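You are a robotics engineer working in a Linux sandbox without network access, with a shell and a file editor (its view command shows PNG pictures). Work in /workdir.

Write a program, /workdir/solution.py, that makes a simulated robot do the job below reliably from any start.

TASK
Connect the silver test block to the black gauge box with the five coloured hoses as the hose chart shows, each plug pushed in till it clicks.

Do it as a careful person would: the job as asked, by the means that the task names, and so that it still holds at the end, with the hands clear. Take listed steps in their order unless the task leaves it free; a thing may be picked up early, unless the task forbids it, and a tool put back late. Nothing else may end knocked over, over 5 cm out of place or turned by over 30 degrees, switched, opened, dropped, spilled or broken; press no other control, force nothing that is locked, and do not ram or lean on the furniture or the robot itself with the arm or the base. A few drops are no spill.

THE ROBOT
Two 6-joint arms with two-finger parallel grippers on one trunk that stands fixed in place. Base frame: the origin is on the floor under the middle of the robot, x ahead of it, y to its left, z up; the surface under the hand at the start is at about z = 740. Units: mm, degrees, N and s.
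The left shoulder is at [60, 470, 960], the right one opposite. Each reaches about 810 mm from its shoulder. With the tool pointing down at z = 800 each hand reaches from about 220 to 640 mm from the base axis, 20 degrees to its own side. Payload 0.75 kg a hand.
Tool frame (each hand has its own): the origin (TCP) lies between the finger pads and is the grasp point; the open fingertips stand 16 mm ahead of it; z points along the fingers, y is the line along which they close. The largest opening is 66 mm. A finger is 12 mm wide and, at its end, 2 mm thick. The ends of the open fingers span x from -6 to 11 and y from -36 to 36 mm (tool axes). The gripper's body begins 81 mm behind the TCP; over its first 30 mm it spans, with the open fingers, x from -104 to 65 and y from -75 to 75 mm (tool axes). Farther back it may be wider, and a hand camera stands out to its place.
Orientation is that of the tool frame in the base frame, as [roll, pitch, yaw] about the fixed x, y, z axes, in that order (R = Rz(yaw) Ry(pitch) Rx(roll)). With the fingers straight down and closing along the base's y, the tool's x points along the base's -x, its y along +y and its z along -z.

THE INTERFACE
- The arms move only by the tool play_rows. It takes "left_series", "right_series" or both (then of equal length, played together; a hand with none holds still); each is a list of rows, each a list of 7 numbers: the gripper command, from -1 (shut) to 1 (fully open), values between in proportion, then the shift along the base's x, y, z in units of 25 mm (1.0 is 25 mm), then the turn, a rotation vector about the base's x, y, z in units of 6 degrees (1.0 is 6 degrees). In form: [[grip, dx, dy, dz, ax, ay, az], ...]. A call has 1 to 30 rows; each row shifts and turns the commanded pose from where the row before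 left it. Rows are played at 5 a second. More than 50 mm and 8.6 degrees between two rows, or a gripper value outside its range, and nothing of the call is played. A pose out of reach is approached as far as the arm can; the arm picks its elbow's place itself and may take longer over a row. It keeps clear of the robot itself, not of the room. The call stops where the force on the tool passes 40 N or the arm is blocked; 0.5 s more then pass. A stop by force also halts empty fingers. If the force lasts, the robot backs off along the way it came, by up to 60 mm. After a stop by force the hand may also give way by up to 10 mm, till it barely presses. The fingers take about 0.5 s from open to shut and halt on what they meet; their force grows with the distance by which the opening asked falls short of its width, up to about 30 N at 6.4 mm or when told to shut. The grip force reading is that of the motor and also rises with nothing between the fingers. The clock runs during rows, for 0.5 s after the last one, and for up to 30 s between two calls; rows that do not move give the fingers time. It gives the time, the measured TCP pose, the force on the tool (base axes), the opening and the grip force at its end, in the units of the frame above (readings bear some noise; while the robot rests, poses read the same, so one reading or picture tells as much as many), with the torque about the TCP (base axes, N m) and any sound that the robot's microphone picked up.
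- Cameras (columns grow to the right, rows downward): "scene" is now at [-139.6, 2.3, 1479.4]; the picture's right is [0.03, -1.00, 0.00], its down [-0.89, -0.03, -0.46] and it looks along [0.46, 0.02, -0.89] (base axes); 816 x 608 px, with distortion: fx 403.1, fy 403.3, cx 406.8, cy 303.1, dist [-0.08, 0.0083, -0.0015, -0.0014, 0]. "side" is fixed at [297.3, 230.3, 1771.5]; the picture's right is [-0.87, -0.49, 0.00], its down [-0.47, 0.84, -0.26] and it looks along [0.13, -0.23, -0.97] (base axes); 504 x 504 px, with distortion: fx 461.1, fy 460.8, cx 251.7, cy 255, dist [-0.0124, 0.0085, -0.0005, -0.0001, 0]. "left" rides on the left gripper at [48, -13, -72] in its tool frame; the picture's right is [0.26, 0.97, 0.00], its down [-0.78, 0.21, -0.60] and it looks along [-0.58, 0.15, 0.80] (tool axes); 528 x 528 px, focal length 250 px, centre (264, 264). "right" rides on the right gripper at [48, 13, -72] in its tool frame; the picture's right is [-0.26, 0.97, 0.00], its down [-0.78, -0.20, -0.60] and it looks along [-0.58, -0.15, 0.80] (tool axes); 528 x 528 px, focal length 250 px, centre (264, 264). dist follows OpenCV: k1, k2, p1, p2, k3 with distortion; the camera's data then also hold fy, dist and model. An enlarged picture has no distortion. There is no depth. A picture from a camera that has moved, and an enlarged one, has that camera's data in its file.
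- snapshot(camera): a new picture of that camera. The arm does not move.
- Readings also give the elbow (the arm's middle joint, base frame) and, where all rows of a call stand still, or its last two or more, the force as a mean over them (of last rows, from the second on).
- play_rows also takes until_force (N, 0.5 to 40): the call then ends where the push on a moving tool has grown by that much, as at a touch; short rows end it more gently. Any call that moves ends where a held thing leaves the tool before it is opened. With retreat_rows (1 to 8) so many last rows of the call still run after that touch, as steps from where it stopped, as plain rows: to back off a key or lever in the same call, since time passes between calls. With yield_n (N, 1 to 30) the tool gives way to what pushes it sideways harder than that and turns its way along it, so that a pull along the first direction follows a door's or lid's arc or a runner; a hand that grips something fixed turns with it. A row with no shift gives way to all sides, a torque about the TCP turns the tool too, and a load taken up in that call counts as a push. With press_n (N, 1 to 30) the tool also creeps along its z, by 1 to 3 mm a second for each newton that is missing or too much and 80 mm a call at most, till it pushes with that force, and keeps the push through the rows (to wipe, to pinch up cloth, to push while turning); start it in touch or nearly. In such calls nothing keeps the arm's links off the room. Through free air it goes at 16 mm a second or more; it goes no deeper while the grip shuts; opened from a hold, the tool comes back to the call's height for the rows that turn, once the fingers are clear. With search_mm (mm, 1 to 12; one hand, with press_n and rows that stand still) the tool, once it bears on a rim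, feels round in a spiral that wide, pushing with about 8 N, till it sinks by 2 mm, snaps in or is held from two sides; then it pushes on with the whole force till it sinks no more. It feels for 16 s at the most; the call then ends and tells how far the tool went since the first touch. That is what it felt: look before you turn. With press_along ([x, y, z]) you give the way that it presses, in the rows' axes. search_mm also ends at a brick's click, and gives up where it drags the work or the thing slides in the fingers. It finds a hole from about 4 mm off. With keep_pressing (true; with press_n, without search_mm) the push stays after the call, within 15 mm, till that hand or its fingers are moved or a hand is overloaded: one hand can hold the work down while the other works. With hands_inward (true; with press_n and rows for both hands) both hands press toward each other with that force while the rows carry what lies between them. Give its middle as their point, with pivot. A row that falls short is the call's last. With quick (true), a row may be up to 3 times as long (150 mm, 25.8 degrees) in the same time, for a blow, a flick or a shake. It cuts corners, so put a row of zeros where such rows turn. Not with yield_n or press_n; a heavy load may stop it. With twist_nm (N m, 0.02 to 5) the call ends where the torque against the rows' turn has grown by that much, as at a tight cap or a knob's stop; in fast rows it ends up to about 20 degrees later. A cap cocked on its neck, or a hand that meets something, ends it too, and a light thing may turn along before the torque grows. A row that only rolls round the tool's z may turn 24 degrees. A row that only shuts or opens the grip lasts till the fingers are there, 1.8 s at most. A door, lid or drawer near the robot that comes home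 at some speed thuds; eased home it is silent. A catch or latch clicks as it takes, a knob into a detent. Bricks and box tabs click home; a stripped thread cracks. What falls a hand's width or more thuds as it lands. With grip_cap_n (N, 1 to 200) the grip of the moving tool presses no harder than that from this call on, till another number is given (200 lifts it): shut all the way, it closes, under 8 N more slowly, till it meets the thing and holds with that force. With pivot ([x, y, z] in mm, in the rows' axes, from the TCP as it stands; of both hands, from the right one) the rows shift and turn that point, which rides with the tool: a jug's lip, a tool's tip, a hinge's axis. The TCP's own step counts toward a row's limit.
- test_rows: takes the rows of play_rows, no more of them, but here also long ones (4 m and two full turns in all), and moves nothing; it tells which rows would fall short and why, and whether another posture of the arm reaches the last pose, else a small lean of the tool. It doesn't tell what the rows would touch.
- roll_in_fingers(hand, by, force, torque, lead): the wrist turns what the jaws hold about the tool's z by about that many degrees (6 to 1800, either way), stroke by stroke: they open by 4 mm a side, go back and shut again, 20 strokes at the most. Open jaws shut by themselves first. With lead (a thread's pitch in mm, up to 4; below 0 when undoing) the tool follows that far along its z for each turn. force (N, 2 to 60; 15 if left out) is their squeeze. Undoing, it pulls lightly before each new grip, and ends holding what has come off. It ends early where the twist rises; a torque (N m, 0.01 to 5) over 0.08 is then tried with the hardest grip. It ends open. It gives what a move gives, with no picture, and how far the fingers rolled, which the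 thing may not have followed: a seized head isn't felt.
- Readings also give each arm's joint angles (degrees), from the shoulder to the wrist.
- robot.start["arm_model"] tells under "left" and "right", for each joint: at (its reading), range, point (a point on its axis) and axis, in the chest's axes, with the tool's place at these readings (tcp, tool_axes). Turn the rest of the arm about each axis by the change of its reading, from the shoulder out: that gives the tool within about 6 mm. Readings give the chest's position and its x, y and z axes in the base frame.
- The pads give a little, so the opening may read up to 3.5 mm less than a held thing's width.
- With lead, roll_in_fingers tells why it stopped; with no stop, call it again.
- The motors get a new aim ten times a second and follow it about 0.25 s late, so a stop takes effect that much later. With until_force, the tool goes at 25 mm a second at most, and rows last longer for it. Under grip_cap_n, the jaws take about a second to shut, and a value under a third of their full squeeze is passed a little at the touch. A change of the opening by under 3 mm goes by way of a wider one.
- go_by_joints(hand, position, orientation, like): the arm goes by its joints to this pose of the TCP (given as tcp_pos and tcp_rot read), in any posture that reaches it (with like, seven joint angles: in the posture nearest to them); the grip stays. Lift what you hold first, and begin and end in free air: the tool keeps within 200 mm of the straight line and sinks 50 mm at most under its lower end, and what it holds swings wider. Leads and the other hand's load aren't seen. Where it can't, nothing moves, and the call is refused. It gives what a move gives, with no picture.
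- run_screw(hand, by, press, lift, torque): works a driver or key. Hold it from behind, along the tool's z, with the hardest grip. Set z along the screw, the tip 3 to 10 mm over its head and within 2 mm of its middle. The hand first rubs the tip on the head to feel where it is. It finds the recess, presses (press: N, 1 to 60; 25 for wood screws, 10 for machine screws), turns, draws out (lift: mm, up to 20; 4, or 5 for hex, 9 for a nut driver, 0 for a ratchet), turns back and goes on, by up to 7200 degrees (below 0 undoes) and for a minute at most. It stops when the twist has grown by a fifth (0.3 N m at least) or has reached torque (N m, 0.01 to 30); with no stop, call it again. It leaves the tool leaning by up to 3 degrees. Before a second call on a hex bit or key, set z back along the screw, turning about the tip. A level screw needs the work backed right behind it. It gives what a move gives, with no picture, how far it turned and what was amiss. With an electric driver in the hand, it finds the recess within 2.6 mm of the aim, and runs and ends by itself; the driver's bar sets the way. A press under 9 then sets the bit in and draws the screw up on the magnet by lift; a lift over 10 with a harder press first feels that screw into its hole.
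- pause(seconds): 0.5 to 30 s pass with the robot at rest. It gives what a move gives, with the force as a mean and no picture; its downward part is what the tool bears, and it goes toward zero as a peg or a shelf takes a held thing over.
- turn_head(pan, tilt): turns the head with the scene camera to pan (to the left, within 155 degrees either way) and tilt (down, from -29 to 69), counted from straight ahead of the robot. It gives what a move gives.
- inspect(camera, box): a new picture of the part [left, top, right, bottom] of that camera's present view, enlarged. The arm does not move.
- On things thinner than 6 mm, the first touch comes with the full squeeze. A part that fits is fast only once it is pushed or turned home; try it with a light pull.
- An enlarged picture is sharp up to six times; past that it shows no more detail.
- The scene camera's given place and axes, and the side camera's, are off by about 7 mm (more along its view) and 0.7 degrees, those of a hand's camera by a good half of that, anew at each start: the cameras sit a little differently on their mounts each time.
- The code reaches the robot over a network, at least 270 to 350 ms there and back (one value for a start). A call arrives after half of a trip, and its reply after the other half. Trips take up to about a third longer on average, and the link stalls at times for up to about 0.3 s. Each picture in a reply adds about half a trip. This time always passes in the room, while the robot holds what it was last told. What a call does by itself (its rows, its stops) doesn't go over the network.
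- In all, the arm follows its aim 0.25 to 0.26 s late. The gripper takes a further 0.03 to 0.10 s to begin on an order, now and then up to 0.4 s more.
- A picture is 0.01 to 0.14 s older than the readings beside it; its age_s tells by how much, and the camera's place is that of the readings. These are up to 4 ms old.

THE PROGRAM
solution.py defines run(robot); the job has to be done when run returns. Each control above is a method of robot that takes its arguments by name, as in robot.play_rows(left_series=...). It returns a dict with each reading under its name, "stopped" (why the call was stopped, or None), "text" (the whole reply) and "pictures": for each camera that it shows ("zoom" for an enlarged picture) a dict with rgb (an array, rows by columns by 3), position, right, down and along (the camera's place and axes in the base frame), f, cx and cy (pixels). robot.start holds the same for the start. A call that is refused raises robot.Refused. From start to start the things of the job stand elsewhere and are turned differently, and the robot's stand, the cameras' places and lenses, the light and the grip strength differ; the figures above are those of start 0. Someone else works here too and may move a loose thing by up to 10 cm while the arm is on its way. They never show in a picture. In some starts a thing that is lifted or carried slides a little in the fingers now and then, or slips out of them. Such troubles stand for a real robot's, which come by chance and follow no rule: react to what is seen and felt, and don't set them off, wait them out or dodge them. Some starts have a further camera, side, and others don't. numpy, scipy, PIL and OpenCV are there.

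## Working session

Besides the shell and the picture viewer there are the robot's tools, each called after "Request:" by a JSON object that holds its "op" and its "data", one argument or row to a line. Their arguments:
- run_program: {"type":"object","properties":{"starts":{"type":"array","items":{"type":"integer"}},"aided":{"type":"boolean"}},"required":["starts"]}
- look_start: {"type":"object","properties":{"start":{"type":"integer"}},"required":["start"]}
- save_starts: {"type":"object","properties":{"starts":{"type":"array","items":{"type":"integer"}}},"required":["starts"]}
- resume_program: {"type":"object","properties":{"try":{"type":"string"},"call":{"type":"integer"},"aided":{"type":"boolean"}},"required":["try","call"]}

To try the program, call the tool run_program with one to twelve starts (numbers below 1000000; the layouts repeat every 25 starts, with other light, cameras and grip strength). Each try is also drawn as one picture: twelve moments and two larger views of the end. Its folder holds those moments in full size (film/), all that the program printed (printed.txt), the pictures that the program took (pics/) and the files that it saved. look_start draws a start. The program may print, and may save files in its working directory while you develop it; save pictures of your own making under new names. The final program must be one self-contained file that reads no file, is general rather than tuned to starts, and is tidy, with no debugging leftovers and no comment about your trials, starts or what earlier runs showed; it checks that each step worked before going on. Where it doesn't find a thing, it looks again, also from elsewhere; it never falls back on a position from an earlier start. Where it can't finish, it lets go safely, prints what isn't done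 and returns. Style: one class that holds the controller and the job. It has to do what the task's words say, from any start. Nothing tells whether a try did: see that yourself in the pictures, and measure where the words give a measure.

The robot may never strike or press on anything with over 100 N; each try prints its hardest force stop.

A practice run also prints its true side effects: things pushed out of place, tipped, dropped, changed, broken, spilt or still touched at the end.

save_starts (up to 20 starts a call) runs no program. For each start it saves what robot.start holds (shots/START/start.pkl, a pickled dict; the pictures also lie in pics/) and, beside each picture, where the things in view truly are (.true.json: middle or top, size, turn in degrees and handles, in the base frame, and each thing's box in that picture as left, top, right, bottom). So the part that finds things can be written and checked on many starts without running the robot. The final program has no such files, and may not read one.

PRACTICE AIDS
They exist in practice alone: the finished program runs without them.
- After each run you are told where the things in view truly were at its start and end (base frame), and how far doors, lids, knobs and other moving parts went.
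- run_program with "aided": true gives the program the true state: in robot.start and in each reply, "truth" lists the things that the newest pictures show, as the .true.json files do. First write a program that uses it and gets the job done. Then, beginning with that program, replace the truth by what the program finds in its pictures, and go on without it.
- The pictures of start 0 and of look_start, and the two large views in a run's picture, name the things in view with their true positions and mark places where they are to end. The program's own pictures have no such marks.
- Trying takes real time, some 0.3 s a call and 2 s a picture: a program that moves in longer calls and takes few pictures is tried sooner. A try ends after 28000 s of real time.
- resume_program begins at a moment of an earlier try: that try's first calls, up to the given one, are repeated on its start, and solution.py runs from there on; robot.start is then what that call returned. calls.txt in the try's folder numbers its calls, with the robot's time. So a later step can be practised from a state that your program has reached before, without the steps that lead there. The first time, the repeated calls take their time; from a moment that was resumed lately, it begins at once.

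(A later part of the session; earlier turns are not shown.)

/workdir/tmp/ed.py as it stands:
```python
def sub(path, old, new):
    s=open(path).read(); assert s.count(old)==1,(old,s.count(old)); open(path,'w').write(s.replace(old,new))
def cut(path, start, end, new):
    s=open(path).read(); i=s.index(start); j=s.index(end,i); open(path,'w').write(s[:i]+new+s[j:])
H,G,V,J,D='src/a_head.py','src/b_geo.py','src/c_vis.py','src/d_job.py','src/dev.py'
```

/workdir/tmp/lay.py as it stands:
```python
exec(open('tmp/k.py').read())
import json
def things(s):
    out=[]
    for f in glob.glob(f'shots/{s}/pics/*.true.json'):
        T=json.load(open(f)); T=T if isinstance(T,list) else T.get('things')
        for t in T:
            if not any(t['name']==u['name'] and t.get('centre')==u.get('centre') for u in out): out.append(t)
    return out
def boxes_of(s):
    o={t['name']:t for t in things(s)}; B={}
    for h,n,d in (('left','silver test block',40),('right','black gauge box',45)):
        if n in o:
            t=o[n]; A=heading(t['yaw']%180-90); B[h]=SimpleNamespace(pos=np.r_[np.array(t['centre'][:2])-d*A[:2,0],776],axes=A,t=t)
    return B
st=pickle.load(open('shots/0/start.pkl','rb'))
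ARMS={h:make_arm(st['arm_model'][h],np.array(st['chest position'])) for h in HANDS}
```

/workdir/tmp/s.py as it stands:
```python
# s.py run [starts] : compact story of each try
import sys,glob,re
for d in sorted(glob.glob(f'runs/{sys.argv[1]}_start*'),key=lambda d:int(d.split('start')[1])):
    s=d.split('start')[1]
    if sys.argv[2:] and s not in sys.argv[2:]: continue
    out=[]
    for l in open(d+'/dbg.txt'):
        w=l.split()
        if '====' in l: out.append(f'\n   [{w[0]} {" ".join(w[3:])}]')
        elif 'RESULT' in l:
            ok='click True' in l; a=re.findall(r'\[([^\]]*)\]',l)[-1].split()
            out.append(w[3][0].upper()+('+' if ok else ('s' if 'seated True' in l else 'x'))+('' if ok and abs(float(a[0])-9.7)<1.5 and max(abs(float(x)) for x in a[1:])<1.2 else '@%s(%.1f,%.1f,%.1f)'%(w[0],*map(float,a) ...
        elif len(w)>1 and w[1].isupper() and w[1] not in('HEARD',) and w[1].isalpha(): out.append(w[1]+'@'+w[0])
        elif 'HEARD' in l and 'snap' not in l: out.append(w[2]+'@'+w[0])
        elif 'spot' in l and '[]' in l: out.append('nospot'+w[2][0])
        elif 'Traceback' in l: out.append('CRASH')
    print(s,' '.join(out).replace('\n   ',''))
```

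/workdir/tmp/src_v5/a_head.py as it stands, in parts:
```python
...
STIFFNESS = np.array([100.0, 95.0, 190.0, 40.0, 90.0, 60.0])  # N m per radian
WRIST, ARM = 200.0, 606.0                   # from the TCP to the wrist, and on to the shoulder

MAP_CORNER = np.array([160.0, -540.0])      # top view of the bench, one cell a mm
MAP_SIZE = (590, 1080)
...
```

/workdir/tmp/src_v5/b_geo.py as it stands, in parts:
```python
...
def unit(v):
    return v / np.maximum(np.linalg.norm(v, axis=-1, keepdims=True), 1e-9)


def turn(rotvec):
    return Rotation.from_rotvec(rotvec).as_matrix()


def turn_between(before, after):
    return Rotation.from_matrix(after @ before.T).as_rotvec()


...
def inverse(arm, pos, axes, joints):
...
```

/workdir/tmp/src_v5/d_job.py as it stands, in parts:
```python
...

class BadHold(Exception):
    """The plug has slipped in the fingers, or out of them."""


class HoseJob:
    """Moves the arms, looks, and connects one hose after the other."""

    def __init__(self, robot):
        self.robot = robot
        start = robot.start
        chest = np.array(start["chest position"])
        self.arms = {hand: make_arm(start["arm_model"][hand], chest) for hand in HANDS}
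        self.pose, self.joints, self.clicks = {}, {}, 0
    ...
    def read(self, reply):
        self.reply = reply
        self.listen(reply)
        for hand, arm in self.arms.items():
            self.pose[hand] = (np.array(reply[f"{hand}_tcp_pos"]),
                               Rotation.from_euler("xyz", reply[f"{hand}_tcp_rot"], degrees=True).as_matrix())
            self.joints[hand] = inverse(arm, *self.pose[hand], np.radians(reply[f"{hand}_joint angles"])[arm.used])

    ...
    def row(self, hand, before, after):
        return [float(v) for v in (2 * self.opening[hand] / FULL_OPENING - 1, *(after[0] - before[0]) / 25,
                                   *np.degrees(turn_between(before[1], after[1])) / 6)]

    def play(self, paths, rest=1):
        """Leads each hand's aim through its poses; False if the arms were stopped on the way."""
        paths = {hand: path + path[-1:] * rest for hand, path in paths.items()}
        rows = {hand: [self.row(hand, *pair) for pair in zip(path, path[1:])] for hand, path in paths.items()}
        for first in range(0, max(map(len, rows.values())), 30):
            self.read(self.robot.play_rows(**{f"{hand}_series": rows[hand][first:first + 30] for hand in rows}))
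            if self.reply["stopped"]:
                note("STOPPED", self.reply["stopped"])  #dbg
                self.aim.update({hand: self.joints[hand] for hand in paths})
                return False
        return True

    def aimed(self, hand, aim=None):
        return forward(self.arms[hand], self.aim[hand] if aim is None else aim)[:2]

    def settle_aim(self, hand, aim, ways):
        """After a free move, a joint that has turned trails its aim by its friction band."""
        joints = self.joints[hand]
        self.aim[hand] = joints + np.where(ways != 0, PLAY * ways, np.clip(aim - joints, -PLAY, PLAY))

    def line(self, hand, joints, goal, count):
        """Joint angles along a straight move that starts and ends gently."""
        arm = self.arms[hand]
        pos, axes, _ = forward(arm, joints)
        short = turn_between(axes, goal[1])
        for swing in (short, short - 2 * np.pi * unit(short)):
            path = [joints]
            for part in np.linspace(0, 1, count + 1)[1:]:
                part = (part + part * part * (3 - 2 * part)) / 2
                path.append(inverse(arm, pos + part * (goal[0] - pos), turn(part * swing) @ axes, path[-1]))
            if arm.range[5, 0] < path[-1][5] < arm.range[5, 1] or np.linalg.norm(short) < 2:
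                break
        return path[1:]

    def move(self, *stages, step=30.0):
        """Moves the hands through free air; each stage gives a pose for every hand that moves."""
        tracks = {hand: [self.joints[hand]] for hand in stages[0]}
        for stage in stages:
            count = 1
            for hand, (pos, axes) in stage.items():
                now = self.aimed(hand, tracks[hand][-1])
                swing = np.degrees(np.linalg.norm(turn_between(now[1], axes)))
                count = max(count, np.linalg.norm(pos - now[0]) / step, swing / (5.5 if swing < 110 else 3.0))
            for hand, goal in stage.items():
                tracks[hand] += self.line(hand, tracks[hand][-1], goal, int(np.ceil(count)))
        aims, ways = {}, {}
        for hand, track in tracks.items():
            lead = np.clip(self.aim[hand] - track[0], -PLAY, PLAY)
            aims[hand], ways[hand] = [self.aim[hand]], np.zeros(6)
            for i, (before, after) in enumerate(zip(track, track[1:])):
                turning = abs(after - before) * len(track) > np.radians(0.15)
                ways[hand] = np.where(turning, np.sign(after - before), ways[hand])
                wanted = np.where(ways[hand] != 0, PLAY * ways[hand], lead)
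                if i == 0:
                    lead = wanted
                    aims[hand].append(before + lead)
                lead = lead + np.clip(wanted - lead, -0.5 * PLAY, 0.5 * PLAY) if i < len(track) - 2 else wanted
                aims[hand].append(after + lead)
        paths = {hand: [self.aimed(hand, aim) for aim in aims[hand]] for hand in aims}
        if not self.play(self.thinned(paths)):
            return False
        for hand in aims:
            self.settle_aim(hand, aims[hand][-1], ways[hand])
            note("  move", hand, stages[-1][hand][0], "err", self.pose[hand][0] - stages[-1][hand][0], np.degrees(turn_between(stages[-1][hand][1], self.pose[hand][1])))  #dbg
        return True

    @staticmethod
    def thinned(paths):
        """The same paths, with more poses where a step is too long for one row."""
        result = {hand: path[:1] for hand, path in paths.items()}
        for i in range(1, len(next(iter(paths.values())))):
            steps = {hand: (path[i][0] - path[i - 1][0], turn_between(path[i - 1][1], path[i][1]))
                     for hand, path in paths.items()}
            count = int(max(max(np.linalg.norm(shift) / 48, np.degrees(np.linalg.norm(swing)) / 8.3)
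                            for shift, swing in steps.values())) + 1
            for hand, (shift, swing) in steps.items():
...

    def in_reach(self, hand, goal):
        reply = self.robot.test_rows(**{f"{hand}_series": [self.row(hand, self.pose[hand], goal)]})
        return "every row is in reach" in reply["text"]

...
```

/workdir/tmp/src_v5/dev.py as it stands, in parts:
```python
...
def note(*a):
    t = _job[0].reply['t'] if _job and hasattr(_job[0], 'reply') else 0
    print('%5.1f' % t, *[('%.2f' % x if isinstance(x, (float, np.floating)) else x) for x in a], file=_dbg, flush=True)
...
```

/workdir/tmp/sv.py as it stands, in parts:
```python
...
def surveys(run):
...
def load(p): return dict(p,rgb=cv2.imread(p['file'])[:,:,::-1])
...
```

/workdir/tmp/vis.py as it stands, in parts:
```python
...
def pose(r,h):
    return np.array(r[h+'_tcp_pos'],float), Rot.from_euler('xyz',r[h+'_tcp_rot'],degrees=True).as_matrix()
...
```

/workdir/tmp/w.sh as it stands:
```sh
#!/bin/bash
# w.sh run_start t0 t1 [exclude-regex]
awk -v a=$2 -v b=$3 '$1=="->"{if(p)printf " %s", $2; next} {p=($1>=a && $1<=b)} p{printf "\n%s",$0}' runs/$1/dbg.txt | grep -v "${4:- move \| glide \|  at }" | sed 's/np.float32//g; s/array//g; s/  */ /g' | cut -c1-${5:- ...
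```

```bash
cd /workdir && python3 tmp/sv.py 1 1080 024_start4:0 024_start8:0 && python3 - <<'E'
exec(open('tmp/lay.py').read())
for s in (4,8,19):
    print('---',s)
    for t in things(s):
        if 'yellow' in t['name'] or 'box' in t['name'] or 'block' in t['name']:
            print({k:v for k,v in t.items() if k not in('box','box_px','in_picture')})
E
```

```text
--- 4
{'name': 'yellow test hose', 'centre': [578.0, 41.0, 743.0], 'corners': [[518.0, 284.0, 749.0], [639.0, -201.0, 749.0], [639.0, -201.0, 749.0], [518.0, 284.0, 749.0]], 'top_z': 749.0}
{'name': 'yellow test plug', 'centre': [512.0, 307.0, 749.0], 'size': [17.0, 15.0, 48.0], 'yaw': 14.0, 'tilt': 90, 'foot_top_z': [740.0, 757.0]}
{'name': 'yellow test plug', 'centre': [645.0, -225.0, 749.0], 'size': [17.0, 15.0, 48.0], 'yaw': -166.0, 'tilt': 90, 'foot_top_z': [740.0, 757.0]}
{'name': 'silver test block', 'centre': [623.0, 267.0, 773.0], 'size': [276.0, 80.0, 66.0], 'yaw': -88.0, 'tilt': 0, 'foot_top_z': [740.0, 806.0]}
--- 8
{'name': 'yellow test hose', 'centre': [528.0, -23.0, 743.0], 'corners': [[476.0, 222.0, 749.0], [579.0, -268.0, 748.0], [579.0, -268.0, 748.0], [476.0, 222.0, 749.0]], 'top_z': 749.0}
{'name': 'yellow test plug', 'centre': [471.0, 245.0, 749.0], 'size': [17.0, 15.0, 48.0], 'yaw': 13.0, 'tilt': 90, 'foot_top_z': [740.0, 757.0]}
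{'name': 'yellow test plug', 'centre': [584.0, -291.0, 749.0], 'size': [17.0, 15.0, 48.0], 'yaw': 70.0, 'tilt': 91, 'foot_top_z': [740.0, 758.0]}
{'name': 'black gauge box', 'centre': [529.0, -81.0, 778.0], 'size': [290.0, 90.0, 73.0], 'yaw': -84.0, 'tilt': 2, 'foot_top_z': [740.0, 816.0]}
--- 19
{'name': 'yellow test hose', 'centre': [491.0, -64.0, 743.0], 'corners': [[445.0, 181.0, 749.0], [538.0, -310.0, 749.0], [538.0, -310.0, 749.0], [445.0, 181.0, 749.0]], 'top_z': 749.0}
{'name': 'yellow test plug', 'centre': [440.0, 205.0, 749.0], 'size': [17.0, 15.0, 48.0], 'yaw': -170.0, 'tilt': 90, 'foot_top_z': [740.0, 757.0]}
{'name': 'yellow test plug', 'centre': [543.0, -333.0, 749.0], 'size': [17.0, 15.0, 48.0], 'yaw': 11.0, 'tilt': 90, 'foot_top_z': [740.0, 757.0]}
{'name': 'silver test block', 'centre': [526.0, 225.0, 773.0], 'size': [276.0, 80.0, 66.0], 'yaw': -95.0, 'tilt': 0, 'foot_top_z': [740.0, 806.0]}
```

View /workdir/tmp/a.png

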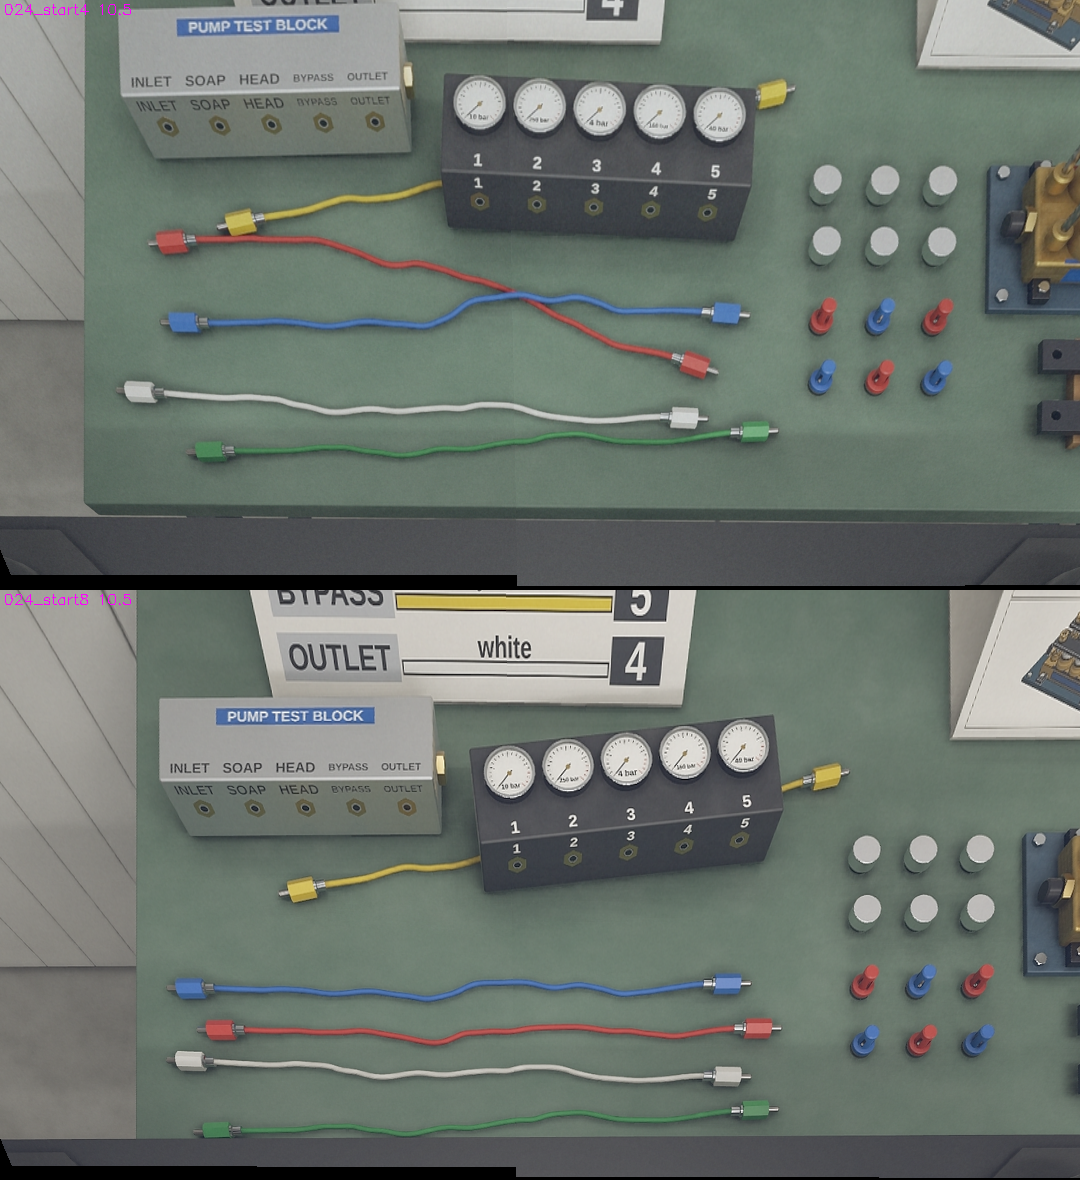

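```bash
cd /workdir && python3 tmp/s.py 024 4 8; cat tmp/lg.py; cat tmp/bx.py; python3 - <<'E'
exec(open('tmp/sv.py').read().split("if __name__")[0])
for r in ('024_start4','024_start8'): print(r,[s[0] for s in surveys(r)])
E
```

```text
4 [10.5 blue] L+ Rx@95.7(-1.6,0.7,11.4) pop@115.2 [118.9 red] nospotr nospotr [134.1 white] STOPPED@151.3 Ls@206.2(22.6,-1.6,3.4) L+@239.9(13.3,-0.2,0.9) [264.8 green] L+@318.1(11.5,0.4,-0.3) R+@357.9(9.1,-0.8,4.1) [367.5 red] EMPTY@386.3 pop@386.3 STOPPED@390.2 [390.2 white] thud@390.2 R+@448.3(7.0,0.3,1.8) [457.6 blue] EMPTY@485.1 [498.7 yellow]
8 [10.5 blue] L+ R+ [103.8 yellow] STOPPED@126.6 L+ STOPPED@173.4 STOPPED@178.0 [186.2 red] STOPPED@208.7 L+ STOPPED@246.2 STOPPED@248.7 STOPPED@251.2 [264.6 white] L+@322.5(13.4,-0.3,1.7) R+@358.7(22.6,-3.6,0.2) [368.2 green] L+ R+@460.4(12.4,0.2,0.8) [469.8 red] R+@523.9(22.9,-2.0,1.2)
import sys,pickle,numpy as np
np.set_printoptions(precision=1,suppress=True,linewidth=200)
_,L=pickle.load(open(f'runs/{sys.argv[1]}/log.pkl','rb')); a,b=map(float,sys.argv[2:4]); hs=sys.argv[4].split(',') if len(sys.argv)>4 else ('left','right')
for i,(n,kw,r) in enumerate(L):
    if n in('play_rows','pause') and a<=r.get('t',-1)<=b:
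        print(i+1,r['t'],len(next(iter(kw.values()))) if n=='play_rows' else '',*[f"{h[0].upper()}{'*' if h+'_series' in kw else ' '}{np.array(r[h+'_tcp_pos'])} F{np.array(r[h+'_ft_force'])} g{r[h+'_finger_gap']}" for h in hs],(r['stopped'] or '')[:34],r.get('heard') or '')
# bx.py run : box displacement per insertion
import pickle,glob,sys,re,numpy as np
np.set_printoptions(precision=1,suppress=True,linewidth=200)
rows=[]
for d in sorted(glob.glob(f'runs/{sys.argv[1]}_start*'),key=lambda d:int(d.split('start')[1])):
    am,log=pickle.load(open(d+'/log.pkl','rb')); t=0; T={'left':[],'right':[]}
    for n,kw,r in log:
        t=r.get('t',t)
        for th in r.get('truth') or []:
            h='left' if 'block' in th['name'] and 'test' in th['name'] else 'right' if 'gauge box' in th['name'] else None
            if h: T[h].append((t,*th.get('centre',th.get('top')),th['yaw']))
    t0=None;lead=None;F=0;k=0
    for l in open(d+'/dbg.txt'):
        w=l.split()
        if 'lined' in l: t0=float(w[0]); lead=None;F=0;k=0
        if ' slide F' in l or ' press ' in l:
            v=[float(x) for x in re.findall(r'lead \[([^\]]*)\]',l)[0].split()]
            if lead is None: lead=v[1]
            if 'slide' in l: F=float(w[3])
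            elif 'snap' not in l: k+=1
        if 'RESULT' in l:
            h=w[3]; A=np.array(T[h]); t1=float(w[0])
            b=A[(A[:,0]>=t0-5)&(A[:,0]<=t1)] if len(A) else []
            if len(b): a=b[0]; b=b[-1]; rows.append((h,w[2],d.split('start')[1],t1,'ok' if 'click True' in l else 'NO',lead,F,k,np.linalg.norm(b[1:3]-a[1:3]),(b[4]-a[4]+90)%180-90))
for h in('left','right'):
    for c in('blue','green','red','yellow','white'):
        print(h,c,' | '.join('%s%s %+.0f F%.0f %.0fmm%+.0f'%(r[2],'' if r[4]=='ok' else 'X',r[5] or 0,r[6]+2*r[7],r[8],r[9]) for r in rows if r[:2]==(h,c)))
024_start4 [10.5, 118.9, 134.1, 264.8, 367.5, 390.2, 457.6, 498.7]
024_start8 [10.5, 103.8, 186.2, 264.6, 368.2, 469.8, 533.5]
```

```bash
cd /workdir && python3 tmp/lg.py 024_start8 118 135; python3 tmp/lg.py 024_start8 168 186; python3 - <<'E'
import pickle
for s in (4,8):
  am,log=pickle.load(open(f'runs/024_start{s}/log.pkl','rb')); t=0; last=None
  for n,kw,r in log:
    t=r.get('t',t)
    for th in r.get('truth') or []:
        if 'gauge box' in th['name']:
            k=(th['centre'],th['yaw'],th['tilt'])
            if k!=last: print(s,t,k)
            last=k
E
python3 tmp/sv.py 2 760 024_start8:103,186,264,533
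```

```text
86 119.6 6 L*[470.8 237.4 759.3] F[-11.4   7.4   2.3] g27.7 R*[ 581.1 -282.4  762.4] F[8.  5.7 9.7] g27.7  
87 120.9 1 L*[471.3 236.9 758.9] F[-11.    8.3   2.6] g14.1 R*[ 581.3 -282.4  762.2] F[11.5  7.7 11.8] g14.1  
88 122.9 6 L*[476.5 217.6 812.3] F[-1.3  1.6 -6.7] g14.1 R*[ 574.  -264.1  796.8] F[  1.5   1.5 -12.5] g14.1  
91 126.6 21 L*[470.8 208.6 820. ] F[-10.3   9.1   1.7] g14.1 R*[ 538.4 -258.6  791.4] F[-9.6 -6.9 -1.2] g14.1 stopped in row 8 (right hand): the 
92 131.2 19 L*[461.2 177.6 782.1] F[-7.3  6.2  2.3] g14.1 R [ 539.  -258.5  791.6] F[-6.5 -5.7 -0.9] g14.1  
94 134.2 7 L*[478.  178.1 788.4] F[-7.5  6.2  2.4] g14.1 R [ 539.2 -258.6  791.5] F[-4.3 -4.   0. ] g14.1  
119 168.5 18 L [484.2 180.6 836.8] F[ 7.8 -6.2 -4.3] g27.7 R*[ 434.  -212.6  794.5] F[-18.  -25.2  18.4] g13.7  
121 171.3 6 L [483.9 180.7 837.2] F[ 6.2 -4.6 -4.2] g27.7 R*[ 431.2 -208.   794.2] F[-17.5 -27.8  21.6] g13.7  
123 173.4 7 L [483.6 180.6 837.4] F[-2.4  2.   0.1] g27.7 R*[ 431.2 -209.   794.7] F[-0.6  0.5  2.9] g13.7 stopped in row 4 (right hand): the 
125 178.0 15 L [483.9 180.4 837.7] F[-2.   1.1  0.3] g27.7 R*[ 339.7 -150.3  817.7] F[-0.8 -1.   4.5] g13.7 stopped in row 14 (right hand): th 
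126 179.3 2 L [484.  180.4 837.7] F[-1.7  0.4  1.1] g27.7 R*[ 340.3 -150.9  818.1] F[ 1.6  1.5 -0.6] g13.7  
127 180.5 1 L [484.1 180.4 837.7] F[-1.5  0.1  0.7] g27.7 R*[ 337.  -154.4  817.7] F[-4.3 -4.4  6.1] g26.2  
128 182.5 6 L [484.  180.4 837.8] F[-0.6  0.8  0.1] g27.7 R*[ 318.7 -145.8  865.9] F[ 0.9 -0.7 -6.2] g27.7  
4 36.7 ([551.0, -47.0, 778.0], -92.0, 1)
4 92.8 ([552.0, -47.0, 778.0], -92.0, 0)
4 94.1 ([552.0, -48.0, 778.0], -92.0, 0)
4 95.7 ([551.0, -47.0, 778.0], -92.0, 0)
4 252.2 ([575.0, -64.0, 778.0], -104.0, 1)
4 342.6 ([576.0, -64.0, 778.0], -104.0, 1)
4 346.4 ([576.0, -65.0, 778.0], -104.0, 1)
4 350.2 ([576.0, -65.0, 778.0], -105.0, 1)
4 352.6 ([576.0, -65.0, 778.0], -104.0, 1)
4 356.5 ([576.0, -64.0, 778.0], -104.0, 1)
4 361.3 ([576.0, -65.0, 778.0], -104.0, 1)
4 407.0 ([574.0, -68.0, 778.0], -103.0, 1)
8 73.2 ([529.0, -81.0, 778.0], -84.0, 2)
8 85.3 ([530.0, -81.0, 778.0], -84.0, 2)
8 97.3 ([529.0, -81.0, 778.0], -84.0, 1)
8 208.7 ([460.0, -26.0, 778.0], -127.0, 2)
8 289.0 ([460.0, -26.0, 778.0], -127.0, 1)
8 329.9 ([464.0, -29.0, 778.0], -131.0, 2)
8 343.8 ([464.0, -29.0, 778.0], -131.0, 1)
8 347.6 ([464.0, -29.0, 778.0], -131.0, 2)
8 350.0 ([464.0, -29.0, 779.0], -131.0, 2)
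8 352.5 ([464.0, -29.0, 778.0], -131.0, 2)
8 353.8 ([465.0, -29.0, 778.0], -131.0, 2)
8 355.0 ([465.0, -29.0, 779.0], -131.0, 2)
8 356.2 ([471.0, -33.0, 779.0], -128.0, 3)
8 357.5 ([471.0, -34.0, 778.0], -128.0, 3)
8 360.7 ([472.0, -34.0, 779.0], -128.0, 3)
8 361.9 ([470.0, -33.0, 778.0], -128.0, 1)
8 449.3 ([471.0, -33.0, 778.0], -128.0, 1)
8 457.9 ([472.0, -34.0, 778.0], -128.0, 2)
8 503.7 ([471.0, -33.0, 778.0], -128.0, 1)
8 509.0 ([471.0, -33.0, 778.0], -128.0, 2)
8 514.0 ([471.0, -34.0, 778.0], -128.0, 2)
8 519.0 ([472.0, -34.0, 778.0], -128.0, 3)
8 521.4 ([478.0, -41.0, 778.0], -131.0, 3)
8 527.0 ([478.0, -41.0, 778.0], -131.0, 2)
```

View /workdir/tmp/a.png

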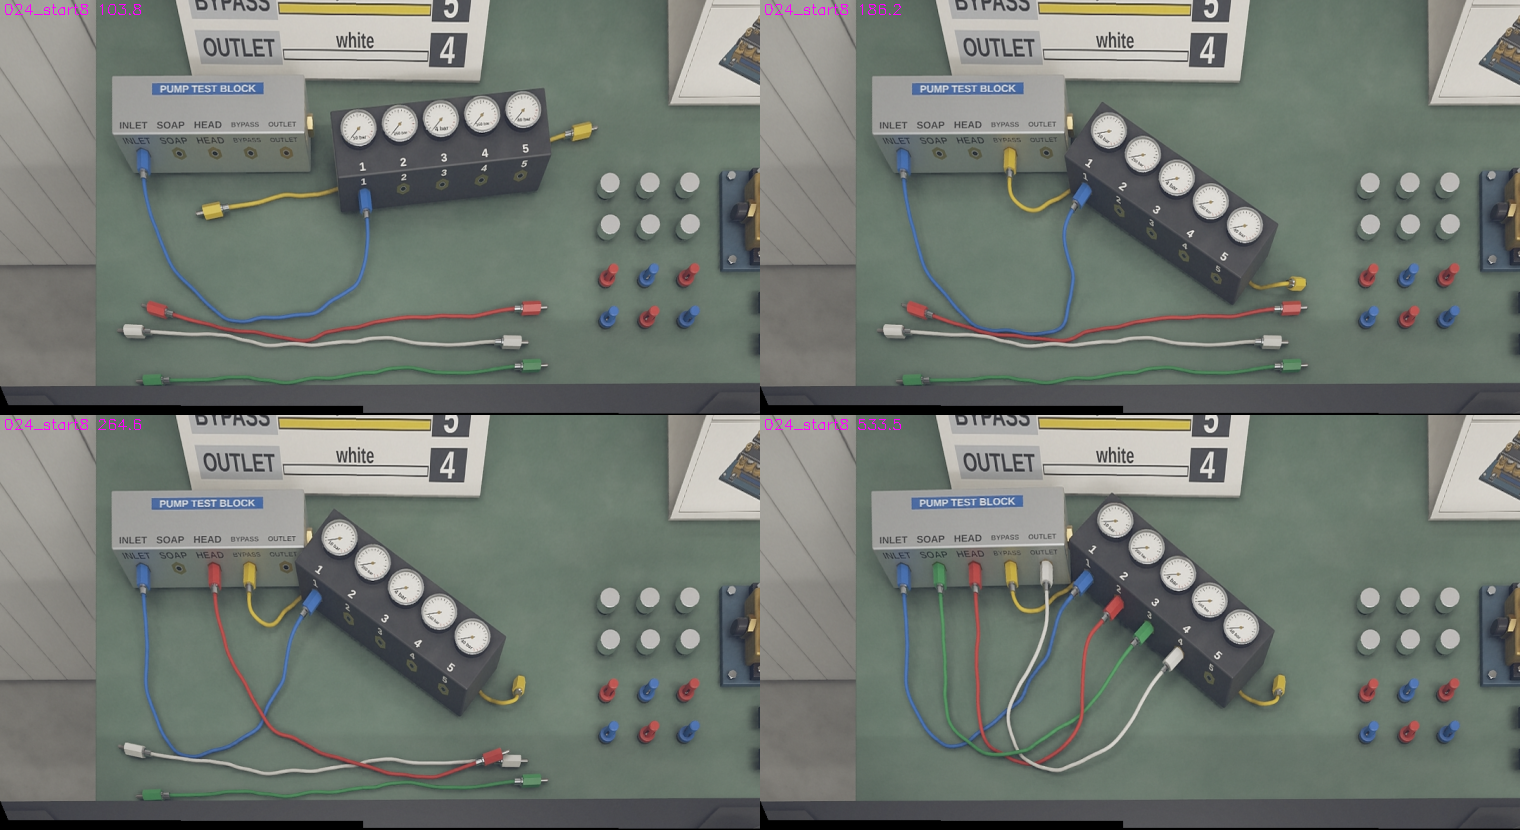

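```bash
cd /workdir && python3 tmp/sv.py 2 760 024_start4:134,264,390,498; python3 tmp/lg.py 024_start4 240 256 right
```

```text
166 241.8 2 R [415.3 -77.3 831.9] F[ 0.1  1.  -1.2] g15.7  
167 243.0 1 R [415.3 -77.3 832. ] F[-1.1  1.3 -1.6] g15.7  
168 245.1 6 R [415.3 -77.2 832.3] F[ 0.2  0.3 -0.7] g15.7  
169 247.9 9 R*[435.  -79.  789.8] F[-6.9 -9.   2. ] g15.7  
171 252.2 14 R*[480.5 -78.6 793.8] F[-10.3  -9.8   0.4] g15.7  
```

View /workdir/tmp/a.png

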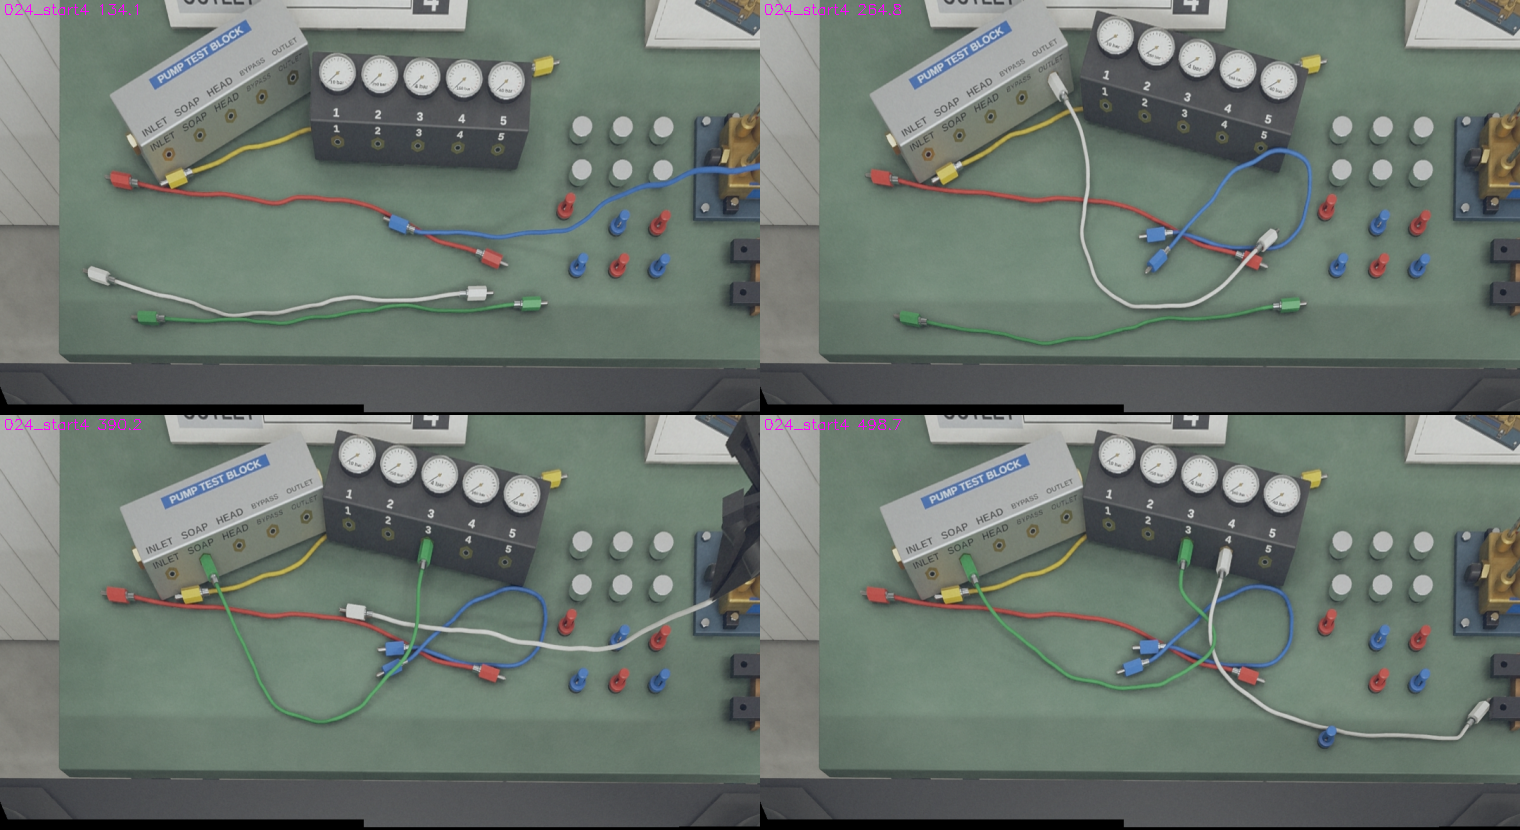

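```bash
cd /workdir
python3 - <<'E'
import glob,re,numpy as np
# quality of plug fits at each step of close_in
Q={0:[],1:[],2:[]}
for d in sorted(glob.glob('runs/027_start*')):
    k={'left':0,'right':0}; 
    for l in open(d+'/dbg.txt'):
        w=l.split()
        if len(w)>2 and w[1]=='spot': k[w[2]]=0; last=w[0]
        if len(w)>2 and w[1]=='lying':
            rel=[float(x) for x in re.findall(r'rel \[([^\]]*)\]',l)[0].split()]
            Q[0 if rel[2]>50 else 1 if rel[2]>22 else 2].append((float(w[-1]),d[-2:],w[0],w[2][0]))
for k,v in Q.items():
    v.sort(); print(k,len(v),np.percentile([x[0] for x in v],[5,10,25,50,75]),v[:22])
E
```

```text
0 144 [0.5615 0.603  0.65   0.7    0.73  ] [(0.32, '12', '845.9', 'l'), (0.48, '12', '20.4', 'l'), (0.48, '12', '720.2', 'l'), (0.5, '13', '263.9', 'l'), (0.53, '13', '486.7', 'l'), (0.56, '15', '519.9', 'r'), (0.56, '17', '284.6', 'r'), (0.56, '23', '187.6', 'l'), (0.57, '23', '20.4', 'l'), (0.58, '16', '238.8', 'l'), (0.58, '23', '160.6', 'l'), (0.58, '23', '424.0', 'l'), (0.59, '12', '559.2', 'l'), (0.6, '13', '281.2', 'r'), (0.6, '21', '20.8', 'r'), (0.61, '16', '133.0', 'l'), (0.61, '17', '635.0', 'l'), (0.61, '22', '374.6', 'l'), (0.62, '13', '382.5', 'l'), (0.62, '15', '263.6', 'r'), (0.63, '12', '432.2', 'l'), (0.63, '13', '229.7', 'l')]
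1 138 [0.5685 0.614  0.68   0.72   0.76  ] [(0.11, '17', '301.8', 'r'), (0.12, '17', '306.8', 'r'), (0.12, '17', '313.5', 'r'), (0.17, '17', '310.4', 'r'), (0.51, '15', '524.4', 'r'), (0.56, '12', '849.6', 'l'), (0.56, '23', '531.6', 'r'), (0.57, '12', '723.7', 'l'), (0.57, '15', '168.1', 'r'), (0.58, '12', '562.6', 'l'), (0.58, '13', '234.3', 'l'), (0.58, '16', '137.9', 'l'), (0.59, '12', '204.9', 'l'), (0.6, '16', '460.9', 'l'), (0.62, '23', '217.7', 'l'), (0.62, '23', '217.7', 'r'), (0.63, '12', '435.5', 'l'), (0.63, '13', '286.8', 'r'), (0.63, '16', '353.0', 'l'), (0.63, '20', '428.5', 'l'), (0.63, '23', '281.4', 'r'), (0.65, '14', '466.0', 'l')]
2 189 [0.58  0.626 0.69  0.72  0.77 ] [(0.52, '23', '222.6', 'l'), (0.54, '12', '853.0', 'l'), (0.54, '16', '466.5', 'l'), (0.57, '12', '438.9', 'l'), (0.57, '23', '540.0', 'r'), (0.58, '12', '208.4', 'l'), (0.58, '12', '41.3', 'l'), (0.58, '15', '528.9', 'r'), (0.58, '15', '532.5', 'r'), (0.58, '15', '535.1', 'r'), (0.58, '23', '536.3', 'r'), (0.58, '23', '542.9', 'r'), (0.59, '12', '566.0', 'l'), (0.6, '12', '727.1', 'l'), (0.6, '16', '142.8', 'l'), (0.6, '23', '286.0', 'l'), (0.6, '23', '41.6', 'l'), (0.61, '13', '391.6', 'l'), (0.61, '17', '647.2', 'l'), (0.63, '13', '238.9', 'l'), (0.63, '15', '615.0', 'r'), (0.63, '17', '657.6', 'l')]
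```

```bash
cd /workdir && python3 - <<'E'
exec(open('tmp/ed.py').read())
sub(H,'''WRIST, ARM = 200.0, 606.0                   # from the TCP to the wrist, and on to the shoulder
''','''WRIST, ARM = 200.0, 606.0                   # from the TCP to the wrist, and on to the shoulder
LONGEST_SPAN = 580.0                        # of the wrist from the shoulder, with the elbow still bent
''')
open(G,'a').write('''def wrist_span(arm, pos, axes):
    return np.linalg.norm(pos - WRIST * axes[:, 2] - arm.points[1], axis=-1)


def leaned(arm, pos, axes):
    """These axes, leaned away from the shoulder as far as is needed to reach pos."""
    for _ in range(140):
        if wrist_span(arm, pos, axes) < LONGEST_SPAN:
            break
        axes = turn(np.radians(0.5) * unit(np.cross(axes[:, 2], pos - arm.points[1]))) @ axes
    return axes


''')
cut(J,'class BadHold','class HoseJob','')
sub(J,'''                self.aim.update({hand: self.joints[hand] for hand in paths})
                return False
        return True
''','''                self.aim.update({hand: self.joints[hand] for hand in paths})
            if "out of reach" in self.reply["text"]: note("SHORT", [k + str(v) for k, v in self.reply.items() if "out of reach" in k])  #dbg
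            if self.reply["stopped"] or "out of reach" in self.reply["text"]:
                return False
        return True
''')
sub(J,'''False if the arms were stopped on the way."""''','''False if the arms were stopped or fell short."""''')
cut(J,'''        for swing in (short, short''','''    def move(''','''        for swing in (short, short - 2 * np.pi * unit(short)):
            path = [joints]
            for part in np.linspace(0, 1, count + 1)[1:]:
                part = (part + part * part * (3 - 2 * part)) / 2
                place = pos + part * (goal[0] - pos)
                path.append(inverse(arm, place, leaned(arm, place, turn(part * swing) @ axes), path[-1]))
            if abs(path[-1][5]) < arm.range[5, 1] + np.radians(15):
                break
        return list(np.clip(path[1:], *(arm.range + np.radians([1.5, -1.5])).T))

''')
cut(J,'''        paths = {hand: [self.aimed(hand, aim) for aim in aims[hand]] for hand in aims}''','''    @staticmethod
    def thinned''','''        arrived = self.play(self.thinned({hand: [self.aimed(hand, aim) for aim in aims[hand]] for hand in aims}))
        if self.reply["stopped"]:
            return False
        for hand in aims:
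            self.settle_aim(hand, aims[hand][-1], ways[hand])
            note("  move", hand, stages[-1][hand][0], "err", self.pose[hand][0] - stages[-1][hand][0], np.degrees(turn_between(stages[-1][hand][1], self.pose[hand][1])))  #dbg
        return arrived or (len(stages) > 1 and self.move(*stages[1:], step=step))

''')
sub(J,'''            for hand, goal in stage.items():
                tracks[hand] += self.line(hand, tracks[hand][-1], goal, int(np.ceil(count)))''','''            for hand, goal in stage.items():
                tracks[hand] += self.line(hand, tracks[hand][-1], goal, int(np.ceil(count)))''')
sub(J,'''    def in_reach(self, hand, goal):
        reply = self.robot.test_rows(**{f"{hand}_series": [self.row(hand, self.pose[hand], goal)]})''','''    def in_reach(self, hand, pos, axes):
        """Whether the hand can go there, also with its aim leading it by some mm."""
        reply = self.robot.test_rows(**{f"{hand}_series": [self.row(hand, self.pose[hand], (pos - [3, 0, 8], axes))]})''')
E
grep -n "in_reach\|grasp_pose\|collides\|BadHold\|self.offset" src/d_job.py
```

```text
22:        self.offset = {hand: np.zeros(3) for hand in HANDS}     # a hand's places less the survey's
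159:    def in_reach(self, hand, pos, axes):
286:        plug = self.socket(hand, colour) + self.offset[hand] - 15 * inward
299:    def collides(self, hand, pos, axes, opening):
303:        points = np.vstack(parts) @ axes.T + pos - self.offset[hand]
312:    def grasp_pose(self, hand, pos, direction, pitch):
319:                openings = [gap for gap in (NARROW_OPENING, GRASP_OPENING) if not self.collides(hand, *goal, gap)]
320:                if openings and self.in_reach(hand, goal):
366:            goals = {hand: self.grasp_pose(hand, lying[hand][0], lying[hand][1][:, 0], pitch[hand]) for hand in hands}
403:        self.hover({hand: (plug.pos + self.offset[hand], plug.yaw, pitch[hand]) for hand, plug in plugs.items()})
404:        lying = {hand: self.spot_plug(hand, colour, plug.pos + self.offset[hand], plug.yaw)
407:            if lying[hand] and not self.offset[hand].any():
408:                self.offset[hand] = lying[hand][0] - plugs[hand].pos
447:        return spots[score.argmax()] - stub * way + self.offset[hand] * [1, 1, 0]
472:        place = np.r_[place + self.offset[hand][:2], HOSE_Z]
483:        goal = self.grasp_pose(hand, np.r_[near.mean(0) + corner, HOSE_Z + self.offset[hand][2]], direction, HOSE_PITCH)
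503:            if self.grasp_pose(hand, np.r_[course[i], HOSE_Z] + self.offset[hand], direction, HOSE_PITCH):
532:            pos, axes = self.facing(hand, self.socket(hand, colour) + self.offset[hand], axes, 60, self.sight_line(hand))
559:            raise BadHold
587:        guess, inward = self.socket(hand, colour) + self.offset[hand], self.boxes[hand].axes[:, 0]
597:        self.offset[hand] = self.offset[hand] + socket - guess
654:            except BadHold:
```

```bash
cd /workdir && python3 tmp/lg.py 027_start15 470 482 right; tmp/w.sh 027_start15 465 482 "xx" 200; python3 tmp/lg.py 027_start15 380 391 ; tmp/w.sh 027_start15 375 391 "xx" 200; python3 tmp/lg.py 027_start22 268 278; tmp/w.sh 027_start22 262 278 xx 200
```

```text
351 473.1 14 R*[ 357.  -199.8  815.2] F[0.9 1.7 4.3] g27.8  
354 475.9 6 R*[ 357.8 -192.   782. ] F[1.9 1.  4.1] g21.9  
355 478.4 8 R*[ 360.2 -194.4  758.3] F[-19.4 -16.6  30.2] g23.7  
356 479.3 1 R*[ 365.4 -193.4  758.8] F[4.9 3.4 5. ] g23.0 stopped in row 1 (right hand): the 
357 480.3 1 R*[ 365.2 -193.3  759.1] F[7.  6.  0.3] g27.1  

465.5 move left [300 470 980] err [ 1.8 -2.8 12.5] [-0.28 -0.85 0.5 ]
465.5 move right [ 300 -470 980] err [ 4.4 1.2 11. ] [ 0.14 -1.27 -0.39]
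465.5 box left [440.5 122.25] 2.25 1.17 1.72
465.5 box right [ 465.25 -181.25] -6.30 1.14 1.25
465.5 hose blue 570 {'green', 'white', 'yellow', 'red'} [('left', ([378., 276.]), 90.0, (1.38), set()), ('right', ([ 363., -278.]), -95.0, (1.12), {'yellow'})]
465.5 order ('blue',) []
465.5 ==== connect blue
465.5 grasp right 0 0 [22.0, 28.0]
465.5 FETCH right blue [ 358. -200.] 91.92 22.00
473.1 move right [ 358.64 -196.5 823.5 ] err [-1.64 -3.3 -8.3 ] [-1.6 0.78 0.05]
473.1 grasp right 0 -8 [22.0, 28.0]
473.1 take right [5.67 0.71] -81.30 22.00 True
475.9 move right [ 358.61 -191.34 779.67] err [-0.81 -0.66 2.33] [0.09 0.13 0.29]
478.4 move right [ 362.66 -195.11 748.29] err [-2.46 0.71 10.01] [-0.48 -0.14 0.22]
479.3 STOPPED stopped in row 1 (right hand): the force on the tool passed its limit at 48 N (the readings are from after the stop); the commanded pose is now the measured one
479.3 took 23.00 [4.9, 3.4, 5.0]
289 383.2 3 L*[334.4 218.1 759.4] F[-11.4   9.2  14.2] g28.5 R [ 332.5 -314.3  756.8] F[0.8 3.2 8.9] g27.8  
292 385.7 3 L*[334.7 218.  759.1] F[-13.6   8.3  20.2] g28.8 R [ 332.6 -314.3  756.8] F[2.1 3.4 8.1] g27.8  
294 387.6 1 L*[335.2 218.1 759.4] F[ 7.3 -6.9  3.6] g26.0 R*[ 329.9 -314.1  756.6] F[-2.4  3.2  7.9] g15.9 stopped in row 1 (left hand): the  
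295 389.6 6 L*[334.1 204.3 801.8] F[-1.9  2.8 -6.8] g15.6 R*[ 330.1 -300.1  799.5] F[-0.3 -2.1 -7.5] g15.9  

375.6 move right [ 331.47 -305.53 778.33] err [ 2.13 -0.17 0.17] [-0.01 0.19 -0.06]
375.6 move left [330.74 209.8 777.52] err [ 2.56 -1.8 -1.32] [-0.24 0.21 -0.1 ]
375.6 lying right [ 333.74 -317.78 746.32] [ 1.26 -1.36 -0.86] yaw -84.58 rel [ 1.3 -0. 34.31] 21.70 q 0.70 o079
375.6 lying left [336.55 222.25 745.41] [ 1.27 1.89 -1.17] yaw 89.07 rel [-2.88 0.96 33.46] 21.43 q 0.73 o080
375.6 grasp right 0 0 [22.0, 28.0]
375.6 grasp left 0 -8 [22.0, 28.0]
379.9 move right [ 333.45 -314.72 756.93] err [-0.95 0.42 -0.03] [ 0.17 0.11 -0.05]
379.9 move left [335.02 219.31 755.94] err [-1.02 -1.01 3.46] [-0.12 -0.24 0.12]
379.9 lying right [ 332.89 -318.09 746.17] [-0.85 -0.3 -0.16] yaw -84.57 rel [ 1.76 1.51 11.36] 21.94 q 0.70 o081
379.9 lying left [337.24 222.87 745.4 ] [ 0.7 0.62 -0. ] yaw 89.17 rel [ 0.49 -1.3 14.86] 21.68 q 0.76 o082
379.9 grasp left 0 -8 [22.0, 28.0]
383.2 move left [335.72 219.92 755.94] err [-1.32 -1.82 3.46] [ 0.11 -0.23 -0.18]
383.2 lying left [337.1 222.82 745.54] [-0.14 -0.05 0.14] yaw 89.16 rel [ 0.42 -0.86 14.9 ] 22.00 q 0.75 o083
383.2 grasp left 0 -8 [22.0, 28.0]
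385.7 move left [335.58 219.87 756.08] err [-0.88 -1.87 3.02] [ 0.12 0.24 -0.49]
385.7 lying left [337.23 222.72 745.45] [ 0.12 -0.1 -0.09] yaw 89.15 rel [ 0.26 -0.72 14.72] 21.89 q 0.74 o084
387.6 STOPPED stopped in row 1 (left hand): the force on the tool passed its limit at 40 N (the readings are from after the stop); the commanded pose is now the measured one
389.6 move right [ 328.48 -299.17 801.8 ] err [ 1.62 -0.93 -2.3 ] [-0.13 0.27 -0.21]
389.6 move left [334.98 203.11 804.73] err [-0.88 1.19 -2.93] [0.59 0.39 0.24]
389.6 held right [ 1.47 -0.57 10.34] pitch 20.02 yaw -1.29 q 0.66 gap 15.90 o085
389.6 held left [-0.05 0.35 14.82] pitch 21.90 yaw -0.01 q 0.71 gap 15.60 o086
170 268.9 7 L*[370.  226.4 754.8] F[-1.7 -1.   8.1] g27.8 R*[ 451.6 -296.3  767.3] F[-20.6  -6.5  17.5] g28.8  
174 272.6 4 L [370.3 226.4 754.7] F[-0.7 -1.4  6.5] g27.8 R*[ 452.  -296.3  767. ] F[-22.8  -4.1  31.5] g29.3  
177 275.4 3 L [369.8 226.5 755.2] F[-1.8  0.   3.4] g28.1 R*[ 452.1 -296.2  767.8] F[-1.7 -1.4 -0.2] g29.3 stopped in row 3 (right hand): the 
179 277.6 1 L*[369.9 226.2 755.1] F[ 0.9 -1.5  0.6] g13.9 R*[ 451.9 -296.1  767.7] F[-1.3 -1.6  1.6] g15.6  

264.1 move right [ 436.88 -294.24 780.46] err [-1.08 -1.86 -0.06] [0.25 0.06 0.16]
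264.1 move left [372.11 216.68 777.04] err [-2.31 -1.08 -0.44] [-0.06 -0.03 -0.09]
264.1 lying right [ 456.33 -300. 752.48] [ 4.57 3.92 -0.15] yaw -77.62 rel [ 7.31 6.36 33.97] 20.51 q 0.78 o045
264.1 lying left [367.71 227.95 743.67] [-0.16 3.12 -1.65] yaw 117.70 rel [-2.15 -3.96 35.14] 21.39 q 0.84 o046
264.1 grasp right 0 -24 [22.0, 28.0]
264.1 grasp left 0 0 [22.0, 28.0]
268.9 move right [ 451.39 -297.14 761.94] err [0.21 0.84 5.36] [-0.44 -0.31 0.07]
268.9 move left [368.88 225.72 754.42] err [1.12 0.68 0.38] [ 0.09 -0.06 -0.13]
268.9 lying right [ 456.72 -299.79 752.76] [0.39 0.21 0.28] yaw -77.64 rel [ 4.08 -1.73 15.91] 22.71 q 0.72 o047
268.9 lying left [368.89 229.73 743.72] [1.18 1.78 0.06] yaw 117.81 rel [-0.1 -0.55 11.49] 22.13 q 0.77 o048
268.9 grasp right 0 -24 [22.0, 28.0]
272.6 move right [ 451.79 -296.95 762.22] err [0.21 0.65 4.78] [-0.44 -0.23 0.11]
272.6 lying right [ 456.91 -299.87 752.54] [ 0.18 -0.07 -0.21] yaw -77.64 rel [ 4.01 -1.9 15.84] 22.60 q 0.73 o049
272.6 grasp right 0 -24 [22.0, 28.0]
275.4 STOPPED stopped in row 3 (right hand): the force on the tool passed its limit at 48 N (the readings are from after the stop); the commanded pose is now the measured one
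275.4 lying right [ 456.39 -299.81 752.66] [-0.52 0.06 0.11] yaw -77.65 rel [ 3.92 -2.2 15.9 ] 22.52 q 0.73 o050
```

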